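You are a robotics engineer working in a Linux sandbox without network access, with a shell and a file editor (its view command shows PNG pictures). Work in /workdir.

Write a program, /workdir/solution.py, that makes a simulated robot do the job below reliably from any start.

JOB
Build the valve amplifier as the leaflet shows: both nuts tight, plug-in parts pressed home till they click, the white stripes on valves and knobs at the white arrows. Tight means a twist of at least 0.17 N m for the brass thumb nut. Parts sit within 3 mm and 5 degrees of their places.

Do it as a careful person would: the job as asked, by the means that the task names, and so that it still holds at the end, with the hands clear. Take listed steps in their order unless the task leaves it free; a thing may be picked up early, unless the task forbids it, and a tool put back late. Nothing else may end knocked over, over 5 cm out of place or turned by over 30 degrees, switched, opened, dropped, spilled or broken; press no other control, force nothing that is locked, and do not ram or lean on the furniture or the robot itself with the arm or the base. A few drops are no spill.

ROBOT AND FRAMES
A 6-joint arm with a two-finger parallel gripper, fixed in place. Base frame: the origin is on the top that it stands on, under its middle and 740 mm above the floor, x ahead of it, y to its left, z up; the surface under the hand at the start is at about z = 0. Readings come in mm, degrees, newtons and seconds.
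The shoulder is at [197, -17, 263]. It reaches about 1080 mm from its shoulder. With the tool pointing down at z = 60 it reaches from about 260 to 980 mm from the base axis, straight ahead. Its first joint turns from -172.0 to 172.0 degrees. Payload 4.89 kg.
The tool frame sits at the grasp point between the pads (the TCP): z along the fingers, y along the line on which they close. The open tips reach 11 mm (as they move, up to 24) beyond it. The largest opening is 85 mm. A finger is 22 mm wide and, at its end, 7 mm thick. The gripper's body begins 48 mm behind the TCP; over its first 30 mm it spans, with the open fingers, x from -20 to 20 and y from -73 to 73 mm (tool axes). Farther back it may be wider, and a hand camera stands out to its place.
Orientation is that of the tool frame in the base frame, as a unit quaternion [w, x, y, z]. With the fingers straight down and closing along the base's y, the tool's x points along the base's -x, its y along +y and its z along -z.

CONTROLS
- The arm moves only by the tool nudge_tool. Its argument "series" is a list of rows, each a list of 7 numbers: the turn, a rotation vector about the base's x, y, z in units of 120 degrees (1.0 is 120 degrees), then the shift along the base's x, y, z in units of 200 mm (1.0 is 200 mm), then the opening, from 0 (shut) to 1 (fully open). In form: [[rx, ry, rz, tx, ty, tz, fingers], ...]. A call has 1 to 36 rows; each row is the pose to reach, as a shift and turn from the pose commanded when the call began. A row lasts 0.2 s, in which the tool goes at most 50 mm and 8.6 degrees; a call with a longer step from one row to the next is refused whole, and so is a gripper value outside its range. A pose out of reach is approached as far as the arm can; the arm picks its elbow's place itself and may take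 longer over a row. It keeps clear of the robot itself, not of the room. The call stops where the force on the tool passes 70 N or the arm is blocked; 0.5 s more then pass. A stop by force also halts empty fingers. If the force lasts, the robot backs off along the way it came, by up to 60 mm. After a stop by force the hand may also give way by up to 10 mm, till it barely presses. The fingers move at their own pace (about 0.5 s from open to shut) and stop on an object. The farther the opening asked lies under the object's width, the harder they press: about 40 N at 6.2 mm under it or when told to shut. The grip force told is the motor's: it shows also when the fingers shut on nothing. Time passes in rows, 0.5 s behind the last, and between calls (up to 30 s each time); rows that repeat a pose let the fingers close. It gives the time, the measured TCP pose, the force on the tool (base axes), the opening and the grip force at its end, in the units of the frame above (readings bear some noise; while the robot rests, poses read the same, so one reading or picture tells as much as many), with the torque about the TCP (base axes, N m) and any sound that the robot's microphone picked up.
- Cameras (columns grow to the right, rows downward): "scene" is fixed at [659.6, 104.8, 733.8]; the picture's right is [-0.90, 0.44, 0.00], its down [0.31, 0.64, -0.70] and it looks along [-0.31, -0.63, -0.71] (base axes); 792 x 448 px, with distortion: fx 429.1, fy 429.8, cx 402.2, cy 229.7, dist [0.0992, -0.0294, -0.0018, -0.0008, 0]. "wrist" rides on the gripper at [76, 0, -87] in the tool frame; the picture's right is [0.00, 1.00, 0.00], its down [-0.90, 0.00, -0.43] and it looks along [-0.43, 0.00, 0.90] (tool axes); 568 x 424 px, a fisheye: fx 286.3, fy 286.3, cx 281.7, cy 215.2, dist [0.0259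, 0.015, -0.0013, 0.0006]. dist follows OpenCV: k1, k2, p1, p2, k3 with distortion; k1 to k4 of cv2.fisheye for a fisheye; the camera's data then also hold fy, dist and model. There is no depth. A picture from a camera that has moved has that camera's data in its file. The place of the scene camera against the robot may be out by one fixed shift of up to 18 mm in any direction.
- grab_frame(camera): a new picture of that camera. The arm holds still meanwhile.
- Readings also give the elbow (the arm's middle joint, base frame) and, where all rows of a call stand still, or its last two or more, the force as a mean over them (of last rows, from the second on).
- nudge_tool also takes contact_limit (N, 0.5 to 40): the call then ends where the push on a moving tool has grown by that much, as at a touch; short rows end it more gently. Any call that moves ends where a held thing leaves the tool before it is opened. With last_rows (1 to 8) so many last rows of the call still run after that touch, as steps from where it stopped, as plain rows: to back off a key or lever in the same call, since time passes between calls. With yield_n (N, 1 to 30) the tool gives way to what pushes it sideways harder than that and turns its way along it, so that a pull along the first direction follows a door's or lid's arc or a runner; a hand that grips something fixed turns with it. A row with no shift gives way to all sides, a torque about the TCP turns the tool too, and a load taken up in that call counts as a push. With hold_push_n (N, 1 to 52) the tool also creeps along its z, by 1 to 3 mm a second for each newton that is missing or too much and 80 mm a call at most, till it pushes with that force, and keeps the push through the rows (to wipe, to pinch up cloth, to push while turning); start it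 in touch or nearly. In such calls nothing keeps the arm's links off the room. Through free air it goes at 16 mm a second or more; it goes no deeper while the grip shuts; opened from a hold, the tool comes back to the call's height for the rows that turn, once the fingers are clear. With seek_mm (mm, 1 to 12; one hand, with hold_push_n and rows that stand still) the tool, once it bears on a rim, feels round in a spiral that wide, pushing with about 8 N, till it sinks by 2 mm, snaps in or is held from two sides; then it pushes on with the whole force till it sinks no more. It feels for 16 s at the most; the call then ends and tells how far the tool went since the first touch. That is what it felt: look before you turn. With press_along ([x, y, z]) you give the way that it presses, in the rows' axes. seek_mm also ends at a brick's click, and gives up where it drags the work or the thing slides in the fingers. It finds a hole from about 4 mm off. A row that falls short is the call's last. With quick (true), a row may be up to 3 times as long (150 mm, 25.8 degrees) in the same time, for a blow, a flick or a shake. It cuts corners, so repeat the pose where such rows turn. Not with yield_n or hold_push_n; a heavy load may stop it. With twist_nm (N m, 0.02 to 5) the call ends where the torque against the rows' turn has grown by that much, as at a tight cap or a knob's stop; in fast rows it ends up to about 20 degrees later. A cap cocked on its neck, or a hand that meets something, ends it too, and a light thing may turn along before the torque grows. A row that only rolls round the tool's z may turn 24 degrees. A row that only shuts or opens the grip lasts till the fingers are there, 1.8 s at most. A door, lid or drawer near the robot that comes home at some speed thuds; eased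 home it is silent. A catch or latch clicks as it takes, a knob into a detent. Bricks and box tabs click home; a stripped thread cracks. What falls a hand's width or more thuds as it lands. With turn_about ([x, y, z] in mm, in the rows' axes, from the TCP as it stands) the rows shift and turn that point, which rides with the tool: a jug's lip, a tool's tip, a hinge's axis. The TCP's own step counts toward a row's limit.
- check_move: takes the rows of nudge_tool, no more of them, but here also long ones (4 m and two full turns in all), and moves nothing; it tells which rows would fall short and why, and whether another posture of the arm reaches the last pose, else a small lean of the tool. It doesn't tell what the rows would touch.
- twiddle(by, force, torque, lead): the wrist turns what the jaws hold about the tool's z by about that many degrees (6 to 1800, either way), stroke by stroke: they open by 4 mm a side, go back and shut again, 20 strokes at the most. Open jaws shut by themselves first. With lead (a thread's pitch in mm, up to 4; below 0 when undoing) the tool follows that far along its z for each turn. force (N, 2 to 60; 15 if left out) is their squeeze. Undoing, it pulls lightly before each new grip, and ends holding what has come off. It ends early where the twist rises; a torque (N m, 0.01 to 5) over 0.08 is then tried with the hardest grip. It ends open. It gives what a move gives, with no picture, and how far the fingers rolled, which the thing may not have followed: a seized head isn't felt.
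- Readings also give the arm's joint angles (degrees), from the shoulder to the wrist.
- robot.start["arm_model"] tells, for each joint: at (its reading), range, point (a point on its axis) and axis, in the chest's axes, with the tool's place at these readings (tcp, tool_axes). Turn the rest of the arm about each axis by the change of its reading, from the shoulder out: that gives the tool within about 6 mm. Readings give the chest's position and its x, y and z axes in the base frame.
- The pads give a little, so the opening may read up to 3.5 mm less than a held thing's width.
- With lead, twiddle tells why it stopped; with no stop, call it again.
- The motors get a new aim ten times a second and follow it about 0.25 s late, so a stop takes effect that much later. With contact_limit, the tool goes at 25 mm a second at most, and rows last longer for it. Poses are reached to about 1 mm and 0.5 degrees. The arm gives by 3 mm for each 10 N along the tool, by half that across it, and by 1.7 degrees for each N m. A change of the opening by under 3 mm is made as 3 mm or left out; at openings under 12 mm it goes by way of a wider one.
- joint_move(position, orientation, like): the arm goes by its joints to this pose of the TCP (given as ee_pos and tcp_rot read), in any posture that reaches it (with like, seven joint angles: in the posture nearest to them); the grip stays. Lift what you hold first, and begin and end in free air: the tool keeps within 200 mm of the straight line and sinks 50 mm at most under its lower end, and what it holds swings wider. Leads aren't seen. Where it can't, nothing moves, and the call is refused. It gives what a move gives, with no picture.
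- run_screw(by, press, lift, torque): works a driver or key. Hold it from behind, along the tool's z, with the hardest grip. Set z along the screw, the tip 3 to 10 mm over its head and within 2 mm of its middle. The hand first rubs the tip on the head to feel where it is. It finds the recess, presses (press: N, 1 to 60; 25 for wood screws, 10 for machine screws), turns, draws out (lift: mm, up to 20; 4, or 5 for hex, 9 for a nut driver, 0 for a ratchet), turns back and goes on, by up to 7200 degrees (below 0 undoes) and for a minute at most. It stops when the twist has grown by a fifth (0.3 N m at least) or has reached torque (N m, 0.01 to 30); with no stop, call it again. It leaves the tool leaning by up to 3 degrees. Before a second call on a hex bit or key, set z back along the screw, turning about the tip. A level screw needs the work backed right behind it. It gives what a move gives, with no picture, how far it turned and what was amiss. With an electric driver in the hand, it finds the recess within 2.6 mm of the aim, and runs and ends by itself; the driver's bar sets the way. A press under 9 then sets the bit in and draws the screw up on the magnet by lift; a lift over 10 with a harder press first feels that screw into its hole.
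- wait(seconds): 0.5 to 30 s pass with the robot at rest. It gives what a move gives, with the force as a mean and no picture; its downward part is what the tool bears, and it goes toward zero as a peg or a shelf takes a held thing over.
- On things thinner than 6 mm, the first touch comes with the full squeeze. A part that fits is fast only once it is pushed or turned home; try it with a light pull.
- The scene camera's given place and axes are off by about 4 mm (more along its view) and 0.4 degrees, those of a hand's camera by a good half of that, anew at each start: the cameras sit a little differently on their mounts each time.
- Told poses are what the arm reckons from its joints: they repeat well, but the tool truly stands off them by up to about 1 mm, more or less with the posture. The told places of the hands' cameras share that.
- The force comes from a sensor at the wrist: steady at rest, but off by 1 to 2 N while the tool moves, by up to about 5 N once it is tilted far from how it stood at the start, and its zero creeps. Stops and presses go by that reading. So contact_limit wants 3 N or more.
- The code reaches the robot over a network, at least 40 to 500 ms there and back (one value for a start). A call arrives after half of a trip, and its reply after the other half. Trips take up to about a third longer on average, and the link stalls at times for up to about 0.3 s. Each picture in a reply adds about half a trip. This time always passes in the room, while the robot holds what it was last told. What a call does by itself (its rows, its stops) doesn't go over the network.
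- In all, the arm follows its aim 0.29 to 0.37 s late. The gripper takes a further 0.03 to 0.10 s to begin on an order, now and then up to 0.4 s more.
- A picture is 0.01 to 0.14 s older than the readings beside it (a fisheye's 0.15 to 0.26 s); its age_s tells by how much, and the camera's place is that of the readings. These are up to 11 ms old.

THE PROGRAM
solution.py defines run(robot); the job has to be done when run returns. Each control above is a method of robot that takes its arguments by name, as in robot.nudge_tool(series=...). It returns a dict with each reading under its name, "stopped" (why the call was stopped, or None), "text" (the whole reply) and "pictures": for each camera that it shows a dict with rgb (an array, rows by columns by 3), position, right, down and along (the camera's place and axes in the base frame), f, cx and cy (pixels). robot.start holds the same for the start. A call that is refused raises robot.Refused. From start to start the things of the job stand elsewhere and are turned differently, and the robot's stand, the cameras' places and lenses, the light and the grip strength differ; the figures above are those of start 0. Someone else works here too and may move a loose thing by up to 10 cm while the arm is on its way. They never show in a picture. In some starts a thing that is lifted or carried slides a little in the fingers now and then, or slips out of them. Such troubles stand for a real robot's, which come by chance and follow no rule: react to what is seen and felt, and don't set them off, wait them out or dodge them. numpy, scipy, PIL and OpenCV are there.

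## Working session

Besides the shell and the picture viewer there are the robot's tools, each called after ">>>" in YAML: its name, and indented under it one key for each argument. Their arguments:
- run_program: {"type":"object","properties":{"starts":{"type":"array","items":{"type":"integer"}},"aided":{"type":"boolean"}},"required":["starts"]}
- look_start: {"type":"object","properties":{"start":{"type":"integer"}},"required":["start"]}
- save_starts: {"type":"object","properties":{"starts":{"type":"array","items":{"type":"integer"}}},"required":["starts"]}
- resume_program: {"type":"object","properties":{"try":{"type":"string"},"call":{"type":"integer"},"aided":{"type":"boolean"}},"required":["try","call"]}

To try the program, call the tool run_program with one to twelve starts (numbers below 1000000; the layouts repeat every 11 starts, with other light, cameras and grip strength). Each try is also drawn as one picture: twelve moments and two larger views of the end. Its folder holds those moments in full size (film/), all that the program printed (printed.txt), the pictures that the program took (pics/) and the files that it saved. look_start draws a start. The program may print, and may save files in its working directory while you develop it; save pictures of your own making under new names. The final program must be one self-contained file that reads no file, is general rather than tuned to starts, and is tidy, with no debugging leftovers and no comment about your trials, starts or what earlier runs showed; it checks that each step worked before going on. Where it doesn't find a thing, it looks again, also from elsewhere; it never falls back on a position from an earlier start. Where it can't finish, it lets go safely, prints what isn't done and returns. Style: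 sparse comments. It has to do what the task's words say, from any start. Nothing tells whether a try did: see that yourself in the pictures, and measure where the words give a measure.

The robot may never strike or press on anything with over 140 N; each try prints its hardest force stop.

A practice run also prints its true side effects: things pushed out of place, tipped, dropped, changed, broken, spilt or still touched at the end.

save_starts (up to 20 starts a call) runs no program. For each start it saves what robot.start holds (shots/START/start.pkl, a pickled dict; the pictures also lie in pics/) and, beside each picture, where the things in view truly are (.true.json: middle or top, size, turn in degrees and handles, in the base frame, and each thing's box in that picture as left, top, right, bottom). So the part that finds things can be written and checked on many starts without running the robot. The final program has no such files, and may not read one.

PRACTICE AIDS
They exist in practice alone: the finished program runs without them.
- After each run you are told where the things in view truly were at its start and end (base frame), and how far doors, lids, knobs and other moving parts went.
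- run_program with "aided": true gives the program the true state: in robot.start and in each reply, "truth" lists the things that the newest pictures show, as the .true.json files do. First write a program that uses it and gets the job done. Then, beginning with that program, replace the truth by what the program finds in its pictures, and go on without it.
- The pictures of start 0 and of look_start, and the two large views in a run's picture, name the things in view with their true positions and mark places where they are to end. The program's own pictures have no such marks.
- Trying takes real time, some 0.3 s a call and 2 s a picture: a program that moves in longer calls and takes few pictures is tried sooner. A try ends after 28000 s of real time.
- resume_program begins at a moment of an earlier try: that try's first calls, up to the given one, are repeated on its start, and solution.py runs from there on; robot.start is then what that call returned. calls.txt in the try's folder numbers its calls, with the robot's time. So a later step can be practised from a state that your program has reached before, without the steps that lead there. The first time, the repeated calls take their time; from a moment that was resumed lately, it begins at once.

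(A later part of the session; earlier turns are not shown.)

```bash
cd /workdir; cat src/m_job.py
```

```text
# ---------------------------------------------------------------- the job

PROBES = [np.zeros(3), *1.3 * heading(np.arange(0, 360, 60.0)), *2.6 * heading(np.arange(30, 390, 40.0))]
PUSHES = (15, 20, 26, 32, 40)
NUT_TORQUE, NUT_LEAD = 0.23, 1.0
STRIPE_PLAY = 3.2


class Builder:
    def __init__(self, robot):
        self.robot, self.arm, self.bench = robot, Arm(robot), None
        self.held, self.grasp, self.chassis_in_doubt, self.sweeps = None, None, False, 0

    # ------------------------------------------------------------ looking

    def obstacles(self):
        return self.bench.obstacles() + [below(TALLEST)]

    def survey(self, chassis, count, obstacles, earlier=()):
        poses, views = survey_poses(chassis, count, obstacles, earlier), []
        self.arm.asked = 85
        while poses:
            nearest = np.argmin([norm((joints(pose) - joints(self.arm.pose)) * [2, 1, 1, 1, 1, 1]) for pose in poses])
            with suppress(Setback):
                self.arm.travel(poses.pop(nearest), obstacles)
            views.append(self.arm.look())
        return views

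    def look_at(self, target, slant, distance, earlier=(), without=None, side=None):
        self.arm.asked = 85
        for _ in range(3):
            pose = viewpoint(self.arm, self.bench.obstacles(without), target, slant, distance, earlier, side)
            with suppress(Setback):
                self.arm.travel(pose, self.obstacles())
                break
            log('look failed', pose.p, self.arm.stopped)  #dbg
            self.arm.failed.append(pose)
        return self.arm.look()

    def sight(self, view, without=None):
        sight = Sight(view, self.bench)
        sight.claim([part for part in self.bench.parts + self.bench.fitted if part is not without])
        return sight

    def get_bearings(self):
        """Finds the chassis, the things round it and the parts."""
        arm, views = self.arm, [View(self.robot.start['pictures']['scene'])]
        arm.line(Frame([*arm.pose.p[:2], max(345, arm.pose.p[2])], arm.pose.R))
        guess = spot_chassis(views + [arm.look()])
        for attempt in range(3):
            guess = guess or Frame(arm.pose.p * [1, 1, 0])
            aisle = Box(Frame(SHOULDER, turn(Z, bearing(guess.p - SHOULDER))), (-260, -300, -3000), (norm(guess.p - SHOULDER), 300, 3000))
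            views = self.survey(guess, 14, [below(275), Walls(aisle, Drum(guess, 500, -3000, 3000))], views if attempt else ())
            chassis = find_chassis(views, guess, calibrate=True)
            if chassis and norm(chassis.p - guess.p) < 120:
                break
            guess = chassis or spot_chassis(views)
        if chassis is None:
            raise Setback('no chassis in sight')
        self.bench = Bench(chassis, views)
        log('table', self.bench.table.local(SHOULDER), self.bench.table.local(chassis.p), self.bench.foam and self.bench.foam.p, bool(self.bench.leaflet), self.bench.tone)  #dbg
        self.take_stock(views, BY_PLAINNESS)
        self.measure_chassis(views)

    def take_stock(self, views, kinds):
        """Finds these kinds in the views; while some are missing it looks closely at the foam, then wider over the table."""
        bench = self.bench
        for stage in range(4):
            if stage > 1:
                views = views + self.survey(bench.chassis, 7, bench.obstacles() + [below(200)], views)
            if stage != 1:
                take_stock(bench, [Sight(view, bench) for view in views], kinds)
            elif bench.foam and any(kind.nest and bench.lacks(kind) for kind in kinds):
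                self.hunt([kind for kind in kinds if kind.nest], bench.foam.p)
            log('stock', stage, len(bench.parts), *[show(part) for part in bench.parts])  #dbg
            if not any(map(bench.lacks, kinds)):
                break

    def measure_chassis(self, overview=()):
        bench, views = self.bench, []
        for slant, distance in ((18, 165), (18, 165), (18, 165), (18, 165), (40, 190), (40, 190))[:6 if overview else 3]:
            views.append(self.look_at(bench.chassis.world([0, -5, 70]), slant, distance, views))
        chassis, share = fit_chassis(bench.chassis, [*views, *overview], (4, 2, 1.5), bool(overview), bench.covers())
        log('chassis', chassis.p, bearing(chassis.R[:, 0]), share, View.mount)  #dbg
        if (share or 0) < SOME_RIMS:
            chassis = find_chassis(self.survey(bench.chassis, 8, bench.obstacles() + [below(220)]), bench.chassis, fitted=bench.fitted)
            if chassis is None:
                raise Setback('the chassis is not where it was')
        bench.move_chassis(chassis)
        self.chassis_in_doubt = (share or 0) < SOME_RIMS

    def hunt(self, kinds, near):
        """Looks for missing parts round a place."""
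        bench, views = self.bench, []
        for _ in range(3):
            views.append(self.look_at(near * [1, 1, 0], 28, 310, views))
        take_stock(bench, [Sight(view, bench) for view in views], kinds, near, 210)
        log('hunt', near, *[show(part) for part in bench.parts if part.kind in kinds])  #dbg

    def study(self, part):
        """The part as it shows from close by, or None where it isn't there."""
        views, sights, seen = [], [], part
        for count in range(1, 7):
            slant = 46 if seen.kind.domed and seen.kind.stripe and seen.upright else 27
            views.append(self.look_at(seen.middle, slant, 190, views, without=part))
            sights.append(self.sight(views[-1], part))
            if count == 1:
                continue
            seen = reconsider(seen, self.bench, sights)
            plain = [rating(seen, [sight]) > LIKELY - 0.3 for sight in sights]
            log('study', show(seen), [round(float(rating(seen, [sight])), 1) for sight in sights])  #dbg
            sights = [sight for sight, good in zip(sights, plain) if good]
            if count - len(sights) > 1:
                return None
            if plain[-1] and len(sights) >= (2 if seen.upright else 3):
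                if not (seen.kind.stripe and seen.upright):
                    break
                seen.stripe = find_stripe(seen, [sight.view for sight in sights])
                log('stripe', None if seen.stripe is None else bearing(seen.stripe))  #dbg
                if seen.stripe is not None:
                    break
        return seen

    def sweep(self, kind):
        """Searches the whole table for a part; the second time it charts everything anew."""
        self.sweeps += 1
        views = self.survey(self.bench.chassis, 14, self.bench.obstacles() + [below(200)])
        if self.sweeps == 2:
            self.bench.chart(views)
        self.take_stock(views, BY_PLAINNESS if self.sweeps == 2 else [kind])

    def locate(self, kind):
        bench = self.bench
        for _ in range(12):
            if not bench.loose(kind):
                if self.sweeps == 3:
                    break
                self.sweep(kind)
                continue
            part = min(bench.loose(kind), key=lambda part: norm(part.middle - self.arm.pose.p) + 500 * (not part.upright) + 900 * part.awkward)
            seen = self.study(part)
            bench.parts.remove(part)
            if seen is None:
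                bench.ghosts.append(part)
                self.hunt([kind], part.middle)
                continue
            bench.parts.append(seen)
            if seen.kind is kind:
                return seen
        raise Setback(f'no {kind.name} in sight')

    # ------------------------------------------------------------ handling

    def plan(self, part, seat, staged):
        """A grasp that the arm can reach, the place to bring the part to, and whether that is its seat."""
        arm, bench = self.arm, self.bench
        for _ in range(14):
            ready = part.upright and (part.stripe is not None or not part.kind.stripe)
            straight = plan_direct(arm, bench, part, seat) if ready else (np.inf, None, None)
            aside = plan_staging(arm, bench, part, ways_down(part)) if straight[0] > 5 + 10 * staged else (np.inf, None, None)
            direct = straight[0] < aside[0] + 4
            _, grasp, place = straight if direct else aside
            if grasp is None:
                break
            log('plan', direct, _, grasp.rows, grasp.gap, place.p, joints(part.frame @ grasp.tools), joints(place @ grasp.tools))  #dbg
            if arm.reaches(approach(part.frame @ grasp.tools, grasp, bench.skyline(part.middle)), self.obstacles()):
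                return grasp, place, direct
            arm.failed += [part.frame @ grasp.tools] * 2
        part.awkward = True
        raise Setback(f'no way to take the {part.kind.name}')

    def reach_for(self, part, grasp):
        arm = self.arm
        over, near, _ = approach(part.frame @ grasp.tools, grasp, self.bench.skyline(part.middle))
        arm.asked = grasp.opening
        arm.travel(over, self.obstacles())
        self.grasp = grasp
        arm.line(near, 25)
        arm.arrive(near)

    def close_on(self, part):
        arm, grasp = self.arm, self.grasp
        _, near, tool = approach(part.frame @ grasp.tools, grasp, 0)
        arm.settle(near)
        if arm.feel(tool, 6, 5) > 2.5:
            arm.failed.append(tool)
            raise Setback('the fingers met something')
        arm.settle(tool)
        arm.grip(grasp.width - 3 if part.kind is RING else 0)
        log('grip', arm.opening, arm.force, arm.pose.p - tool.p, DEV['gf'])  #dbg
        if not self.grips():
            arm.failed.append(tool)
            raise Setback(f'the grip on the {part.kind.name} is wrong')
        held = part.moved(arm.pose.inverse())
        held = held.moved(Frame([0, 0, 0], swing(held.axis, unit(held.axis * [1, 0, 1]))))
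        held.foot[1] = 0
        self.held, arm.load = held, load_balls(held)

    def pick(self, part, grasp):
        arm, bench = self.arm, self.bench
        self.reach_for(part, grasp)
        view = arm.look()
        seen, _ = trace(part, [view], SLIDE / 2, (3, 1.5))
        log('near', show(seen), seen.foot - part.foot, rating(seen, [self.sight(view, part)]), _)  #dbg
        if rating(seen, [self.sight(view, part)]) < LIKELY - 0.8:
            raise Setback(f'the {part.kind.name} has been moved')
        sight = unit(view.eye.p - part.middle)
        shift, depthwise = seen.foot - part.foot, unit(sight * [1, 1, 0])
        part.foot += shift - depthwise * (shift @ depthwise) * np.interp(between(sight, Z), [35, 55], [0, 1])
        self.close_on(part)
        bench.parts.remove(part)
        bench.ghosts.clear()
        arm.line(arm.pose.shifted(20 * Z), 6, rest=0)
        self.check_hold()
        arm.line(lifted(arm.pose, bench.skyline(part.middle), arm.load), 25)
        self.check_hold()

    def grips(self):
        return abs(self.arm.opening - self.grasp.width) < (1.8 if self.grasp.kind is RING else 3.2)

    def check_hold(self):
        if not self.grips():
            raise Setback(f'the {self.held.kind.name} slipped out')

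    def tool_for(self, place):
        """The tool pose that puts the held part at that frame."""
        wanted = place @ self.grasp.tools
        R = swing(wanted.R @ self.held.axis, place.axis) @ wanted.R
        if self.held.stripe is not None and place.axis[2] > 0.99 and place.p[2] > 30:
            R = turn(Z, bearing(place.R[:, 0]) - bearing(R @ self.held.stripe)) @ R
        return Frame(place.p - R @ self.held.foot, R)

    def carry(self, place, gap):
        self.arm.travel(lifted(self.tool_for(place).shifted(gap * Z), self.bench.skyline(place.p), self.arm.load), self.obstacles())
        self.check_hold()

    def lower(self, place, gap):
        """Brings the held part down to that gap above a place, and sees how it sits in the fingers."""
        arm, tool = self.arm, self.tool_for(place).shifted(gap * Z)
        arm.line(tool, 20)
        self.check_hold()
        arm.arrive(tool)
        view = arm.look()
        before = self.held  #dbg
        self.held = trace_held(self.held, view)
        log('hold', show(before.moved(view.tool)), 'change', view.tool.R @ (self.held.foot - before.foot), None if before.stripe is None else (round(bearing(view.tool.R @ before.stripe), 1), round(bearing(view.tool.R @ self.held.stripe), 1)))  #dbg
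        return view

    def let_go(self):
        arm, grasp = self.arm, self.grasp
        arm.relax()
        self.held = arm.load = self.grasp = None
        arm.grip(grasp.opening)
        over, near, _ = approach(arm.pose, grasp, self.bench.skyline(arm.pose.p))
        arm.line(near, 12, rest=0)
        arm.line(over, 25)

    def set_down(self, place):
        self.carry(place, 18)
        self.lower(place, 18)
        self.arm.feel(self.tool_for(place).shifted(-10 * Z), 3.5, 2)
        log('set down', (self.arm.pose.p - self.tool_for(place).p)[2], self.arm.force)  #dbg
        self.check_hold()
        self.bench.parts.append(Part(self.held.kind, place.p, place.axis))
        self.let_go()

    def sighted_chassis(self, view):
        """The chassis by what is known and by this view, which is believed where they differ plainly."""
        bench = self.bench
        seen, share = fit_chassis(bench.chassis, [view], (4, 2, 1.5), covers=bench.covers() + self.held.moved(view.tool).solids())
        off = norm(seen.world(SOCKETS) - bench.chassis.world(SOCKETS)).mean()
        log('local', view.tool.R.T @ (seen.p - bench.chassis.p), off, share)  #dbg
        if share is not None and share < SOME_RIMS - 0.05:
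            self.chassis_in_doubt = True
            raise Setback('the chassis has been moved')
        if (share or 0) < PLAIN_RIMS:
            return bench.chassis
        if off > 1.2:
            self.chassis_in_doubt = True
            return seen
        return Frame((seen.p + bench.chassis.p) / 2, turn(Z, bearing(seen.R[:, 0] + bench.chassis.R[:, 0])))

    def left(self, seat):
        """How far the held part still is above its seat."""
        log('  at', self.arm.pose.p - self.tool_for(seat).p, self.arm.force, self.arm.heard, 'STOP' * bool(self.arm.stopped))  #dbg
        self.check_hold()
        return (self.arm.pose.p - self.tool_for(seat).p)[2]

    def clicked(self):
        return self.arm.heard.rfind('snap') > self.arm.heard.rfind('pop')

    def insert(self, seat):
        arm, kind, spot = self.arm, self.held.kind, self.bench.chassis.inverse() @ seat
        gap = kind.mouth + 12
        self.carry(seat, gap)
        seat = self.sighted_chassis(arm.look()) @ spot
        seat = self.sighted_chassis(self.lower(seat, gap)) @ spot
        arm.heard = ''
        self.enter(seat)
        (self.tighten if kind is NUT else self.press_in_line if kind.stripe else self.press)(seat)
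        log('IN', kind.name, (arm.pose.p - self.tool_for(seat).p)[2], arm.heard)  #dbg
        self.bench.fitted.append(Part(kind, self.bench.chassis.world(spot.p)))
        self.let_go()
        if kind.stripe and kind.domed:
            self.check_stripe(seat)

    def enter(self, seat):
        """Feels the held part into its hole or onto its post."""
        arm, kind, goal = self.arm, self.held.kind, self.tool_for(seat)
        for probe in PROBES:
            above = goal.shifted(probe + (kind.mouth + 4) * Z)
            arm.line(above, 6)
            arm.settle(above)
            arm.feel(goal.shifted(probe - 2 * Z), 4, 3)
            if kind is NUT:
                return
            if self.left(seat) > 1.5:
                arm.feel(goal.shifted(probe - 4 * Z), 10, 2)
            if self.left(seat) < 0.62 * kind.mouth:
                return
            self.chassis_in_doubt = True
            arm.relax()
            arm.line(arm.pose.shifted(3 * Z), rest=0)
        raise Setback(f'the {kind.name} does not go in')

    def press(self, seat):
        """Presses no harder than it takes, since the pads would slide."""
        arm, kind = self.arm, self.held.kind
        for force in [push for push in PUSHES if push > kind.clicks] if kind.clicks else [18]:
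            if self.clicked() if kind.clicks else self.left(seat) < 2:
                break
            arm.relax()
            arm.feel(arm.pose.shifted(-(self.left(seat) + 2 + 0.5 * force) * Z), force, 1.5)
            log('  pressed', force, arm.heard)  #dbg
        if not (self.clicked() if kind.clicks else self.left(seat) < 3.5):
            raise Setback(f'the {kind.name} does not go home')

    def press_in_line(self, seat, play=STRIPE_PLAY):
        """Turns the stripe to the arrow and presses. A valve that has clicked turns only once it is drawn up again."""
        arm, kind = self.arm, self.held.kind
        for _ in range(5):
            arm.relax()
            view = arm.look()
            part = self.held.moved(view.tool)
            part.foot[2] = max(part.foot[2], seat.p[2])
            part.stripe = held_stripe(part, view)
            self.held, error = part.moved(view.tool.inverse()), wrap(bearing(seat.R[:, 0]) - bearing(part.stripe))
            log('  error', error, show(part), self.clicked())  #dbg
            if self.clicked() and abs(error) < (play if kind.domed else 0.75 * play):
                return
            if self.clicked() and kind.domed:
                arm.line(arm.pose.shifted(12 * Z), 2)
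            if abs(error) > 1:
                arm.line(Frame(part.foot, turn(Z, error)) @ Frame(-part.foot) @ arm.pose, rest=2)
            self.press(seat)
        print(f'The stripe on a {kind.name} may be off its arrow.')

    def check_stripe(self, seat):
        """Looks at the valve just fitted from the side of its arrow, and seats it again if its stripe is off."""
        bench, arrow = self.bench, seat.R[:, 0]
        for _ in range(3):
            valve = Part(bench.fitted[-1].kind, seat.p)
            valve.stripe = find_stripe(valve, [self.look_at(seat.p + 22 * Z, 42, 175, without=bench.fitted[-1], side=arrow)])
            log('front', None if valve.stripe is None else wrap(bearing(valve.stripe) - bearing(arrow)), bearing(arrow), show(valve), wrap(bearing((self.arm.pose @ CAMERA).p - seat.p) - bearing(arrow)))  #dbg
            if valve.stripe is None or between(valve.stripe, arrow) < STRIPE_PLAY:
                return
            grasp = plan_direct(self.arm, bench, valve, seat)[1]
            if grasp is None:
                break
            self.reach_for(valve, grasp)
            self.close_on(valve)
            fitted = bench.fitted.pop()
            self.press_in_line(seat, 0.6 * STRIPE_PLAY)
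            bench.fitted.append(fitted)
            self.let_go()
        print(f'The stripe on a {valve.kind.name} may be off its arrow.')

    def tighten(self, seat):
        arm, rolled = self.arm, 0
        if abs(self.left(seat) - NUT.mouth) > 4:
            raise Setback('the thumb nut does not meet its stud')
        for _ in range(5):
            rolled += arm.order('twiddle', by=1800, lead=NUT_LEAD, torque=NUT_TORQUE, force=15)['fingers rolled']
            log('twiddle', rolled, arm.pose.p, arm.opening, arm.stopped)  #dbg
            if arm.stopped or rolled > 9 * 360:
                break
        if 'torque' not in (arm.stopped or '') or rolled < 3 * 360:
            arm.order('twiddle', by=-360 - min(rolled, 720), lead=-NUT_LEAD, force=40)
            arm.grip(0)
            raise Setback('the thumb nut does not run down its stud')

    def recover(self):
        """Gets the hand empty and clear after a setback."""
        arm, held = self.arm, self.held
        if held and self.grips():
            with suppress(Setback):
                arm.relax()
                if arm.feel(arm.pose.shifted(15 * Z), 12) < 4:
                    arm.line(lifted(arm.pose, self.bench.skyline(arm.pose.p), arm.load), 12)
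                    self.check_hold()
                    place = plan_aside(arm, self.bench, None, self.grasp, free_spots(self.bench, None))[1]
                    if place:
                        self.set_down(place)
        held, where = self.held, arm.pose.p
        if self.grasp:
            self.let_go()
        if held:
            self.hunt([held.kind], where)

    def fit(self, kind, spot):
        bench, staged, count, self.sweeps = self.bench, 0, len(self.bench.fitted), 0
        for _ in range(12):
            try:
                if self.chassis_in_doubt:
                    self.measure_chassis()
                part = self.locate(kind)
                grasp, place, direct = self.plan(part, bench.chassis @ Frame(spot, turn(Z, -90.0)), staged)
                self.pick(part, grasp)
                (self.insert if direct else self.set_down)(place)
                staged += 1
            except Setback as setback:
                log('SETBACK', setback, '|', self.arm.stopped, self.arm.pose.p)  #dbg
                print(f'Trying again: {setback}.')
                with suppress(Setback):
                    self.recover()
            if len(bench.fitted) > count:
                view = self.arm.look()  #dbg
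                seen, share = trace(bench.fitted[-1], [view], np.array([0.3, 0.3, 3, 0.1, 0.1, 0.1]), (4, 2))  #dbg
                stripe = find_stripe(bench.fitted[-1], [view]) if kind.stripe else None  #dbg
                log('after', show(seen), seen.foot - bench.fitted[-1].foot, share, None if stripe is None else wrap(bearing(stripe) - bearing(-bench.chassis.R[:, 1])), 'want y', bearing(bench.chassis.R[:, 0]) - 90)  #dbg
                return
        raise Setback(f'the {kind.name} could not be fitted')

    def build(self):
        self.get_bearings()
        for kind in STEPS:
            for spot in kind.seats:
                self.fit(kind, spot)

    def stand_clear(self):
        arm = self.arm
        with suppress(Setback):
            if self.grasp:
                self.let_go()
            arm.asked = 85
            if self.bench:
                arm.travel(viewpoint(arm, self.bench.obstacles(), self.bench.chassis.world([0, 0, 70]), 25, 330), self.obstacles())

    def undone(self):
        fitted = [part.kind for part in self.bench.fitted] if self.bench else []
        return [kind.name for kind in STEPS for _ in kind.seats[fitted.count(kind):]]


def run(robot):
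    builder = Builder(robot)
    try:
        builder.build()
    except Setback as setback:
        print(f'Stopped: {setback}. Not fitted: {", ".join(builder.undone())}.')
    builder.stand_clear()
```

```bash
cd /workdir; cat src/d_view.py src/f_kinds.py src/g_colour.py src/h_bench.py
```

```text
# ---------------------------------------------------------------- pictures

class View:
    """A picture with its camera. `mount` is the correction that all pictures of the hand's camera share."""
    mount = np.zeros(6)

    def __init__(self, picture, tool=None, opening=85.0):
        self.rgb, self.tool, self.opening = np.asarray(picture['rgb'])[..., :3], tool, opening
        u, _, v = np.linalg.svd(np.array([picture['right'], picture['down'], picture['along']], float).T)
        self.told = Frame(picture['position'], u @ v)
        self.K = np.array([[picture['f'], 0, picture['cx']], [0, picture['fy'], picture['cy']], [0, 0, 1.0]])
        self.dist, self.fisheye = np.array(picture['dist'], float), picture['model'] == 'fisheye'
        self.free = self.unhidden()

    def smooth(self, blur=0.6):
        return cv2.GaussianBlur(np.float32(self.rgb), (0, 0), blur)

    def unhidden(self):
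        """1 where neither the hand nor the lens's rim hides the room."""
        free = np.zeros(self.rgb.shape[:2], np.uint8)
        free[3:-3, 3:-3] = 1
        if self.fisheye:
            rows, cols = np.indices(free.shape)
            free[np.hypot(cols - self.K[0, 2], rows - self.K[1, 2]) > 1.09 * self.K[0, 0]] = 0
        if self.tool is not None:
            for *centre, radius in hand_balls(self.opening):
                if centre[2] > -85:
                    centre = self.tool.world(centre)
                    size = self.K[0, 0] * np.arcsin(min(radius / norm(centre - self.eye.p), 1))
                    cv2.circle(free, np.round(self.project(centre)).astype(int).tolist(), int(size * 1.1 + 4), 0, -1)
        return free

    @property
    def eye(self):
        if not self.fisheye:
            return self.told
        return self.told @ Frame(View.mount[:3], Rotation.from_rotvec(View.mount[3:], degrees=True).as_matrix())

    def project(self, points):
        c, k = self.eye.local(points), self.dist
        if self.fisheye:
            r = np.hypot(c[..., 0], c[..., 1]) + 1e-9
            t = np.arctan2(r, c[..., 2])
            s = t * t
            xy = c[..., :2] * (t * (1 + s * (k[0] + s * (k[1] + s * (k[2] + s * k[3])))) / r)[..., None]
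        else:
            a, b = np.clip(np.moveaxis(c[..., :2] / np.maximum(c[..., 2:], 1), -1, 0), -1.3, 1.3)
            s = a * a + b * b
            gain = 1 + s * (k[0] + s * (k[1] + s * k[4]))
            xy = np.stack([a * gain + 2 * k[2] * a * b + k[3] * (s + 2 * a * a),
                           b * gain + 2 * k[3] * a * b + k[2] * (s + 2 * b * b)], -1)
        return xy * self.K[[0, 1], [0, 1]] + self.K[:2, 2]

    def rays(self, pixels):
        undo = cv2.fisheye.undistortPoints if self.fisheye else cv2.undistortPoints
        flat = undo(np.asarray(pixels, float).reshape(-1, 1, 2), self.K, self.dist).reshape(-1, 2)
        return unit(np.c_[flat, np.ones(len(flat))] @ self.eye.R.T).reshape(np.shape(pixels)[:-1] + (3,))


def sample(image, pixels):
    """Bilinear values of an image at pixels; zero outside it."""
    flat = np.asarray(pixels, np.float32).reshape(-1, 2)
    padded = np.zeros((-(-len(flat) // 512) * 512, 2), np.float32)
    padded[:len(flat)] = flat
    values = cv2.remap(image, padded.reshape(-1, 512, 2), None, cv2.INTER_LINEAR)
    return np.float32(values).reshape(len(padded), -1)[:len(flat)].reshape(np.shape(pixels)[:-1] + image.shape[2:])


class Layer:
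    """An image packed into bytes, since many are kept at once."""

    def __init__(self, image, low, high):
        self.low, self.step = low, (high - low) / 255
        self.packed = np.uint8((np.clip(image, low, high) - low) / self.step + 0.5)

    def at(self, pixels):
        return self.low + self.step * sample(self.packed, pixels)

    def above(self, value):
        return self.packed > (value - self.low) / self.step


def find_edges(view, points, tangents, reach, signed=False):
    """The plainest step across each edge, if signed only from bright to dark: pixels, normals, and which were found."""
    pixels = view.project(points)
    along = unit(view.project(points + 0.1 * tangents) - pixels)
    normals = along[:, ::-1] * [-1, 1]
    steps = np.arange(-reach - 0.75, reach + 0.76, 0.25)
    profile = sample(view.smooth(), [(pixels + k * along)[:, None] + steps[:, None] * normals[:, None] for k in (-0.7, 0.7)]).mean(0)
    profile = ndimage.gaussian_filter1d(profile, 1.5, axis=1)
    before, after = profile[:, :-4], profile[:, 4:]
    fall = before.min(-1) - after.min(-1) if signed else norm(before - after)
    k, i = (fall * (1 - 0.5 * (steps[2:-2] / reach) ** 2 * (not signed)))[:, 1:-1].argmax(1) + 1, np.arange(len(points))
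    a, b, c = fall[i, k - 1], fall[i, k], fall[i, k + 1]
    nudge = 0.125 * (a - c) / np.minimum(a - 2 * b + c, -1e-6)
    found = (b > (8 if signed else 5)) & (np.abs(nudge) < 0.4) & (sample(view.free, pixels) > 0)
    return pixels + (steps[k + 2] + nudge)[:, None] * normals, normals, found


def aimed(target, yaw, pitch, distance):
    """Tool poses from which the camera sees the target at that distance, above the fingers."""
    R = downward(yaw, pitch)
    return Frame(target - apply(R, CAMERA.p + np.multiply.outer(distance, CAMERA.R @ turn(X, 6.0) @ Z)), R)


# ---------------------------------------------------------------- the parts

class Kind:
    """A round part, measured from its foot up.

    drums: (radius, low, high, colour), the last one perhaps domed. rims, stripe: circles (radius, height) that show as
    edges, and that the white stripe crosses. seats: places of the foot on the chassis. mouth: how far above its seat it
    first meets the chassis. tips: height of the fingertips on it. nest: height of the foot in the foam. clicks: the push
    at which it clicks home, if it does.
    """

    def __init__(self, name, drums, rims, seats, mouth, tips, face=(), domed=False, stripe=(), nest=None, clicks=0):
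        self.name, self.drums, self.face, self.domed, self.stripe, self.nest = name, drums, face, domed, stripe, nest
        self.rims, self.seats, self.mouth, self.tips, self.clicks = np.array(rims, float), np.array(seats, float), mouth, tips, clicks
        self.radius = max(drum[0] for drum in drums)
        self.length = drums[-1][2] + domed * drums[-1][0]
        self.width = 2 * max(r for r, _, high, _ in drums if high > tips)
        rims = [(r, z) for r, low, high, _ in drums for z in (low, high)] + [(0, self.length)]
        self.corners = np.array([(side * r, z) for r, z in rims for side in (-1, 1)])
        self.balance = np.average([(low + high) / 2 for _, low, high, _ in drums], weights=[r * r * (high - low) for r, low, high, _ in drums])
        self.tipping = np.degrees(np.arctan2(drums[0][0], self.balance))
        self.skin = self.shown = None

    def within(self, points, margin):
        r, z = np.hypot(points[..., 0], points[..., 1]), points[..., 2]
        inside = np.any([(r < radius - margin) & (z > low + margin) & (z < high - margin) for radius, low, high, _ in self.drums], 0)
        radius, _, high, _ = self.drums[-1]
        return inside | self.domed & (np.hypot(r, z - high) < radius - margin)

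    def hidden(self, points, eye):
        return self.within(points + unit(eye - points) * np.arange(1.0, 80, 1.5)[:, None, None], 0.25).any(0)

    def prepare(self):
        """For views from every 6 degrees off the axis: points spread over what shows, their colours, and which edges show."""
        self.skin, self.shown = [], []
        steps = np.linspace(-1, 1, 61)
        for angle in np.radians(np.arange(0.5, 181, 6)):
            sight, across = np.array([np.sin(angle), 0, np.cos(angle)]), np.array([np.cos(angle), 0, -np.sin(angle)])
            a, b = grid(steps * (self.radius * abs(sight[2]) + self.length / 2 * abs(sight[0])), steps[::2] * self.radius)
            depth = np.arange(1, -1, -0.01)[:, None, None] * np.hypot(self.length / 2, self.radius)
            path = self.length / 2 * Z + a[:, None] * across + b[:, None] * Y + depth * sight
            inside = self.within(path, 0)
            points = path[inside.argmax(0), np.arange(len(a))][inside.any(0)]
            colours = np.full(len(points), self.drums[-1][3])
            for _, low, high, colour in self.drums:
                colours[(points[:, 2] >= low) & (points[:, 2] <= high)] = colour
            for radius, colour in self.face:
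                on_face = (points[:, 2] > self.length - 0.8) | (points[:, 2] < 0.8) & (colour != STEEL)
                colours[on_face & (norm(points[:, :2]) < radius)] = colour
            keep = np.nonzero(colours != OPEN)[0]
            keep = keep[(np.arange(96) * 0.618034 % 1 * len(keep)).astype(int)]
            self.skin.append((points[keep], colours[keep]))
            eye = self.length / 2 * Z + 220 * sight
            points, _, real = self.outline(eye[None])
            self.shown.append(real[0] & ~self.hidden(points[0], eye))
        self.skin, self.shown = [np.array(column) for column in zip(*self.skin)], np.array(self.shown)

    def outline(self, eyes, count=24):
        """Edge points and their tangents in the part's frame, for eyes in its x-z plane."""
        ring = heading((np.arange(count) + 0.5) * 360 / count)
        points = [np.broadcast_to(r * ring + z * Z, (len(eyes), count, 3)) for r, z in self.rims]
        tangents = [np.broadcast_to(np.cross(Z, ring), (len(eyes), count, 3))] * len(points)
        for radius, low, high, colour in self.drums:
            if high - low > 10 and colour != OPEN:
                heights = np.arange(low + 2, high - 1, 96 / count)[:, None] * Z
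                angle = np.degrees(np.arccos(np.minimum(radius / np.maximum(eyes[:, :1], 1e-3), 1)))
                points += [radius * heading(side * angle) + heights for side in (1, -1)]
                tangents += [np.broadcast_to(Z, points[-1].shape)] * 2
        real = [np.broadcast_to(eyes[:, :1] > 2 * self.radius if t.ndim and t[0, 0, 2] else True, t.shape[:2]) for t in tangents]
        if self.domed:
            radius, _, high, _ = self.drums[-1]
            sight = unit(eyes - high * Z)[:, None]
            spokes = ring[:, :1] * np.cross(Y, sight) + ring[:, 1:2] * Y
            points.append(high * Z + radius * (spokes + sight * radius / norm(eyes - high * Z)[:, None, None]))
            tangents.append(np.cross(sight, spokes))
            real.append(spokes[..., 2] > -0.2)
        return [np.concatenate(column, 1) for column in (points, tangents, real)]


OPEN, TABLE, SHADE, FOAM, BLACK, GLASS, STEEL, ORANGE, BAND, BRASS, RED, BLUE, GREEN, RUST, WHITE = range(-1, 14)

TRANSFORMER = Kind('ring transformer', [(28, 0, 7.5, ORANGE), (28, 7.5, 20.4, BAND), (28, 20.4, 28, ORANGE)],
                   [(28, 28), (28, 20.4), (28, 7.5), (28, 0)], [(105, 50, 58), (-105, 50, 58)], 45, 6, face=[(9, OPEN)])
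PLATE = Kind('clamp plate', [(22.2, 0, 1.6, STEEL), (10.6, 1.6, 11, STEEL)], [(22.2, 1.5), (11, 11), (3.1, 11), (3.1, 0)],
             [(105, 50, 86), (-105, 50, 86)], 17, 3.4, face=[(3, BLACK)])
NUT = Kind('thumb nut', [(6.8, 0, 3.8, BRASS), (12.5, 3.8, 14, BRASS)], [(12.6, 14), (12.3, 3.8), (2.9, 14), (2.9, 0)],
           [(105, 50, 97), (-105, 50, 97)], 6, 4, face=[(3, OPEN)])
FUSE = Kind('fuse carrier', [(3.5, 0, 14.5, STEEL), (7.9, 14.5, 27.8, GREEN)], [(7.9, 27.8), (7.7, 14.5), (3.5, 0)],
            [(0, 64, 59.5)], 14.5, 16.5, nest=4, clicks=12)
CAPACITOR = Kind('capacitor', [(12.4, 0, 45, BLUE)], [(12.4, 45.2), (10.3, 45.2), (12.1, 0.3)], [(43, 58, 58), (-43, 58, 58)], 12, 21,
                 face=[(10.3, STEEL)], clicks=16)
RECTIFIER = Kind('rectifier', [(9, 0, 14, OPEN), (16, 14, 32, RUST), (14.4, 32, 90, GLASS)], [(15.9, 14.3), (16, 32)],
                 [(0, 0, 59)], 14, 62, domed=True, stripe=[(16.6, 18), (16.6, 22), (16.6, 26)], nest=6, clicks=22)
POWER = Kind('power valve', [(9, 0, 14, OPEN), (16, 14, 32, BLACK), (14.3, 32, 78, GLASS)], [(15.9, 14.3), (16, 32)],
             [(72, -10, 59), (-72, -10, 59)], 14, 54, domed=True, stripe=RECTIFIER.stripe, nest=6, clicks=22)
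DRIVER = Kind('driver valve', [(5, 0, 7, OPEN), (10.4, 7, 46.6, GLASS)], [(10.4, 7.5)], [(40, -62, 60), (-40, -62, 60)], 7, 27,
              domed=True, nest=13, clicks=19)
RING = Kind('damper ring', [(15.5, 0, 12, RED)], [(15.5, 12), (11.1, 12), (15.4, 0.2), (11.1, 0)],
            [(40, -62, 67), (-40, -62, 67)], 50, 2, face=[(11, OPEN)])
KNOB = Kind('knob', [(13.9, 0, 18, BLACK)], [(13.9, 17.8), (13.9, 0), (3.2, 0)], [(115, -60, 61), (-115, -60, 61)], 13, 4.5,
            stripe=[(7, 18), (9.5, 18), (12, 18)], clicks=18)
TWO_WAY = (TRANSFORMER, RING)
STEPS = [TRANSFORMER, PLATE, NUT, FUSE, CAPACITOR, RECTIFIER, POWER, DRIVER, RING, KNOB]


def facing(kind, feet, axes, eye):
    """Frames of parts with their x toward the eye, the eye in them, and the index of that view."""
    height = dot(eye - feet, axes)
    side = eye - feet - height[:, None] * axes + 1e-3
    u = unit(side)
    index = np.round(np.degrees(np.arctan2(norm(side), height - kind.length / 2)) / 6).astype(int)
    return Frame(feet, np.stack([u, np.cross(axes, u), axes], -1)), np.c_[norm(side), 0 * height, height], index


# ---------------------------------------------------------------- colours

# Against the table, in logarithms: brightness and its spread; red and blue over green, with their spread along and
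# across that hue; local contrast and its spread.
PAINTS = {
    TABLE: (-0.06, 0.10, 0.001, -0.005, 0.020, 0.012, -3.8, 0.7),
    SHADE: (-0.35, 0.20, 0.001, -0.008, 0.025, 0.014, -3.3, 0.8),
    FOAM: (-0.75, 0.17, -0.068, 0.150, 0.025, 0.014, -3.5, 0.6),
    BLACK: (-1.35, 0.42, -0.030, 0.085, 0.060, 0.025, -1.7, 0.9),
    GLASS: (-0.68, 0.25, -0.040, 0.055, 0.040, 0.018, -2.1, 0.5),
    STEEL: (-0.45, 0.32, -0.045, 0.045, 0.060, 0.025, -2.4, 0.8),
    ORANGE: (-0.90, 0.28, 0.490, -0.490, 0.170, 0.050, -2.6, 1.2),
    BAND: (-0.70, 0.25, 0.170, -0.440, 0.170, 0.090, -2.2, 0.9),
    BRASS: (-0.72, 0.35, 0.170, -0.700, 0.270, 0.050, -2.0, 0.9),
    RED: (-0.75, 0.30, 0.580, 0.000, 0.210, 0.040, -1.6, 0.9),
    BLUE: (-0.85, 0.30, -0.120, 0.320, 0.150, 0.040, -2.1, 0.9),
    GREEN: (-0.75, 0.28, -0.450, -0.240, 0.180, 0.040, -1.9, 0.9),
    RUST: (-0.90, 0.35, 0.380, -0.170, 0.190, 0.070, -1.9, 0.9),
    WHITE: (0.00, 0.22, -0.030, 0.090, 0.060, 0.025, -2.2, 1.2),
}


def tones(view):
    logs = np.log(view.smooth(0.8) + 10)
    level = logs.mean(-1)
    contrast = np.sqrt(np.maximum(cv2.GaussianBlur(level ** 2, (0, 0), 1.5) - cv2.GaussianBlur(level, (0, 0), 1.5) ** 2, 0))
    return np.dstack([level, logs[..., 0] - logs[..., 1], logs[..., 2] - logs[..., 1], np.log(contrast + 0.01)])


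def likeness(tone, paint):
    """Log-likelihood that these tones show that paint."""
    level, level_spread, red, blue, along, across, contrast, contrast_spread = PAINTS[paint]
    u, v = unit([red, blue]).tolist()
    a, b = tone[..., 1] - red, tone[..., 2] - blue
    far = (((tone[..., 0] - level) / level_spread) ** 2 + ((a * u + b * v) / along) ** 2 + ((b * u - a * v) / across) ** 2
           + ((tone[..., 3] - contrast) / contrast_spread) ** 2)
    return -4.5 * np.log1p(far / 5) - float(np.log(level_spread * along * across * contrast_spread))


# ---------------------------------------------------------------- what stays on the table

TABLE_SIZE, FOAM_SIZE = np.array([650.0, 450.0]), np.array([95.0, 58.5, 20.0])
NESTS = np.array([(x, y, 20) for x in (-70, 0, 70) for y in (-34, 34)], float)
CELL, TALLEST = 4.0, 106.0


def chassis_box(chassis):
    return Box(chassis, (-157, -98, 0), (158, 93, 62))


def mean_over(views, images, points, blocks=()):
    """The mean of what the views show at these points, and how many of them see each."""
    total = seen = 0
    for view, image in zip(views, images):
        pixels = view.project(points)
        clear = sample(view.free, pixels)
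        for block in blocks:
            clear = clear * (block.hit_by(view.eye.p, unit(points - view.eye.p)) > norm(points - view.eye.p))
        total, seen = total + sample(image, pixels) * clear, seen + clear
    return total / np.maximum(seen, 0.5), seen


def table_tone(chassis, views):
    x, y = grid(np.arange(-400, 401, 15), np.arange(-400, 401, 15))
    points = chassis.world(np.c_[x, y, 0 * x][(np.abs(x) > 200) | (np.abs(y) > 140)])
    found = np.concatenate([sample(tones(view), view.project(points))[sample(view.free, view.project(points)) > 0] for view in views])
    return np.float32([*np.median(found[found[:, 0] > np.median(found[:, 0])], 0)[:3], 0])


def find_leaflet(chassis, views):
    """The leaflet leans 30 degrees back; it is found by the print on it, matched between pairs of views."""
    sift = cv2.SIFT_create(1500)
    marks = []
    for view in views:
        grey = cv2.resize(cv2.cvtColor(view.rgb, cv2.COLOR_RGB2GRAY), None, fx=1.5, fy=1.5)
        keys, notes = sift.detectAndCompute(grey, cv2.resize(view.free, grey.shape[::-1]))
        if len(keys) > 10:
            marks.append((view.eye.p, view.rays((np.array([key.pt for key in keys]) + 0.5) / 1.5 - 0.5), notes))
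    points = [np.zeros((0, 3))]
    for i, (a, rays_a, notes_a) in enumerate(marks):
        for b, rays_b, notes_b in marks[:i]:
            pairs = [(m.queryIdx, m.trainIdx) for m, n in cv2.BFMatcher().knnMatch(notes_a, notes_b, 2) if m.distance < 0.8 * n.distance]
            if pairs:
                u, v = rays_a[np.array(pairs)[:, 0]], rays_b[np.array(pairs)[:, 1]]
                n = np.cross(u, v)
                ahead = dot(np.cross(b - a, v), n) / (dot(n, n) + 1e-9)
                good = (np.abs(unit(n) @ (b - a)) < 2.5) & (norm(n) > 0.12) & (ahead > 50) & (ahead < 800)
                points.append((a + u * ahead[:, None])[good])
    points = np.concatenate(points)
    points = points[(points[:, 2] > 12) & (points[:, 2] < 280) & (chassis_box(chassis).distance(points) > 45) & (PEDESTAL.distance(points) > 30)]
    best = (11, None)
    for yaw in np.arange(0, 360, 1.0):
        depth = points @ heading(yaw) + points[:, 2] * np.tan(np.radians(30))
        near = np.abs(depth[:, None] - depth[::max(1, len(depth) // 200)]) < 3
        if len(depth) and near.sum(0).max() > best[0]:
            on = near[:, near.sum(0).argmax()]
            best = (on.sum(), Frame(heading(yaw) * np.median(depth[on]), turn(Z, yaw) @ turn(Y, -30.0)), points[on])
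    if best[1] is None:
        return None
    _, sheet, points = best
    across = np.sort(sheet.local(points)[:, 1])
    first = across[np.argmax(np.searchsorted(across, across + 415) - np.arange(len(across)))]
    last = across[across <= first + 415][-1]
    return Box(sheet, (-30, min(first, last - 415) - 6, 0), (2, max(last, first + 415) + 6, 304))


def find_oblong(evidence, cells, half, weigh, holding=()):
    """The score and pose of an oblong on a map; `weigh` rates cells by how far inside it they lie. It holds some points well inside."""
    reach = int(np.hypot(*half) / CELL) + 8
    spot, best = np.stack(np.meshgrid(*[np.arange(-reach, reach + 1) * CELL] * 2), -1), (-np.inf, None)
    for yaw in np.arange(0, 180, 1.0):
        axes = turn(Z, yaw)[:2, :2]
        match = cv2.filter2D(np.float32(evidence), -1, np.float32(weigh((half - np.abs(spot @ axes)).min(-1))), borderType=cv2.BORDER_CONSTANT)
        for point in holding:
            match[(np.abs((cells - point)[..., :2] @ axes) > half - 60).any(-1)] = -1e6
        if match.max() > best[0]:
            row, col = np.unravel_index(match.argmax(), match.shape)
            a, b = match[row, col - 1:col + 2], match[row - 1:row + 2, col]
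            nudge = [(m[0] - m[-1]) / (2 * (m[0] + m[-1] - 2 * m.max()) - 1e-6) if len(m) == 3 else 0 for m in (a, b)]
            best = (match.max(), Frame(cells[row, col] + CELL * np.r_[nudge, 0], turn(Z, yaw)))
    return best


def relief(views, cells, blocks):
    """How much brighter than its surroundings each cell is in all the views."""
    total = count = 0
    for view in views:
        level, seen = mean_over([view], [np.log(view.smooth().mean(-1) + 10)], cells, blocks)
        seen = cv2.erode(np.float32(seen > 0), np.ones((9, 9)))
        total, count = total + seen * np.clip((level - cv2.blur(level, (7, 7))) / 0.03, -1, 1), count + seen
    return total / (count + 1)


class Bench:
    """What is known of the table and the things on it."""

    def __init__(self, chassis, views):
        self.chassis, self.fitted = chassis, []
        self.chart(views)

    def chart(self, views):
        """Finds the leaflet, the table's outline and the foam, and forgets the loose parts."""
        chassis, self.parts, self.ghosts, self.foam = self.chassis, [], [], None
        self.tone, self.leaflet = table_tone(chassis, views), find_leaflet(chassis, views)
        ticks = np.arange(-920, 920, CELL)
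        self.cells = chassis.p + np.stack([*np.meshgrid(ticks, ticks), np.zeros((len(ticks),) * 2)], -1)
        paints = [np.uint8(np.argmax([likeness(tone, paint) for paint in PAINTS] + [np.full_like(tone[..., 0], 3)], 0))
                  for tone in (tones(view) - self.tone for view in views)]
        share, seen = mean_over(views, (np.float32(paint <= SHADE) for paint in paints), self.cells, self.blocks())
        _, self.table = find_oblong((share - 0.5) * (seen > 0.5) + 4 * relief(views, self.cells, self.blocks()), self.cells, TABLE_SIZE,
                                    lambda depth: np.interp(depth, [-30, -5, 5, 30], [0, -1, 1, 0.03]), (SHOULDER, chassis.p))
        self.margin = self.inland(self.cells)
        share, seen = mean_over(views, (np.float32(paint == FOAM) for paint in paints), self.cells + 20 * Z, self.blocks())
        score, foam = find_oblong(np.where(seen > 0.5, share * (self.margin > 0) * (seen > 1.5) - 0.35, 0.05), self.cells, FOAM_SIZE[:2] - 3,
                                  lambda depth: np.clip(depth / CELL + 0.5, 0, 1))
        self.foam = foam if score > FOAM_SIZE[0] * FOAM_SIZE[1] / CELL ** 2 else None

    @staticmethod
    def in_reach(points):
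        return norm(points[..., :2] - SHOULDER[:2]) < 1150

    def inland(self, points):
        """How far these points lie from the table's edge."""
        return (TABLE_SIZE - np.abs(self.table.local(points)[..., :2])).min(-1)

    def walls(self):
        """A wall stands behind the table and the leaflet, and one may stand near either end."""
        front = np.sign(self.leaflet.frame.R[:, 0] @ self.table.R[:, 1]) if self.leaflet else 0
        low, high = (-TABLE_SIZE[1] + 20 - 500 * (front < 0), TABLE_SIZE[1] - 20 + 500 * (front > 0))
        along = self.table.local(SHOULDER)[0]
        return Walls(Box(self.table, (min(-TABLE_SIZE[0] - 20, along - 280), low, -3000), (max(TABLE_SIZE[0] + 20, along + 280), high, 3000)))

    def loose(self, kind):
        return [part for part in self.parts if part.kind is kind]

    def lacks(self, kind):
        return sum(part.kind is kind for part in self.parts + self.fitted) < len(kind.seats)

    def foam_box(self):
        return Box(self.foam, FOAM_SIZE * [-1, -1, 0], FOAM_SIZE)

    def blocks(self):
        return [chassis_box(self.chassis), PEDESTAL] + [self.leaflet] * bool(self.leaflet) + ([self.foam_box()] if self.foam else [])

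    def obstacles(self, without=None):
        solids = [solid for part in self.parts + self.fitted if part is not without for solid in part.solids()]
        return [self.walls(), *self.blocks(), *fittings(self.chassis), *solids]

    def skyline(self, point):
        """The height at which the hand and its load may travel over this point."""
        tops = [part.middle[2] + part.kind.length / 2 for part in self.parts + self.fitted if norm((part.middle - point)[:2]) < 150]
        return max([TALLEST] + tops) + 22

    def move_chassis(self, chassis):
        self.fitted = [part.moved(chassis @ self.chassis.inverse()) for part in self.fitted]
        self.chassis = chassis

    def covers(self):
        return [solid for part in self.fitted for solid in part.solids()]
```

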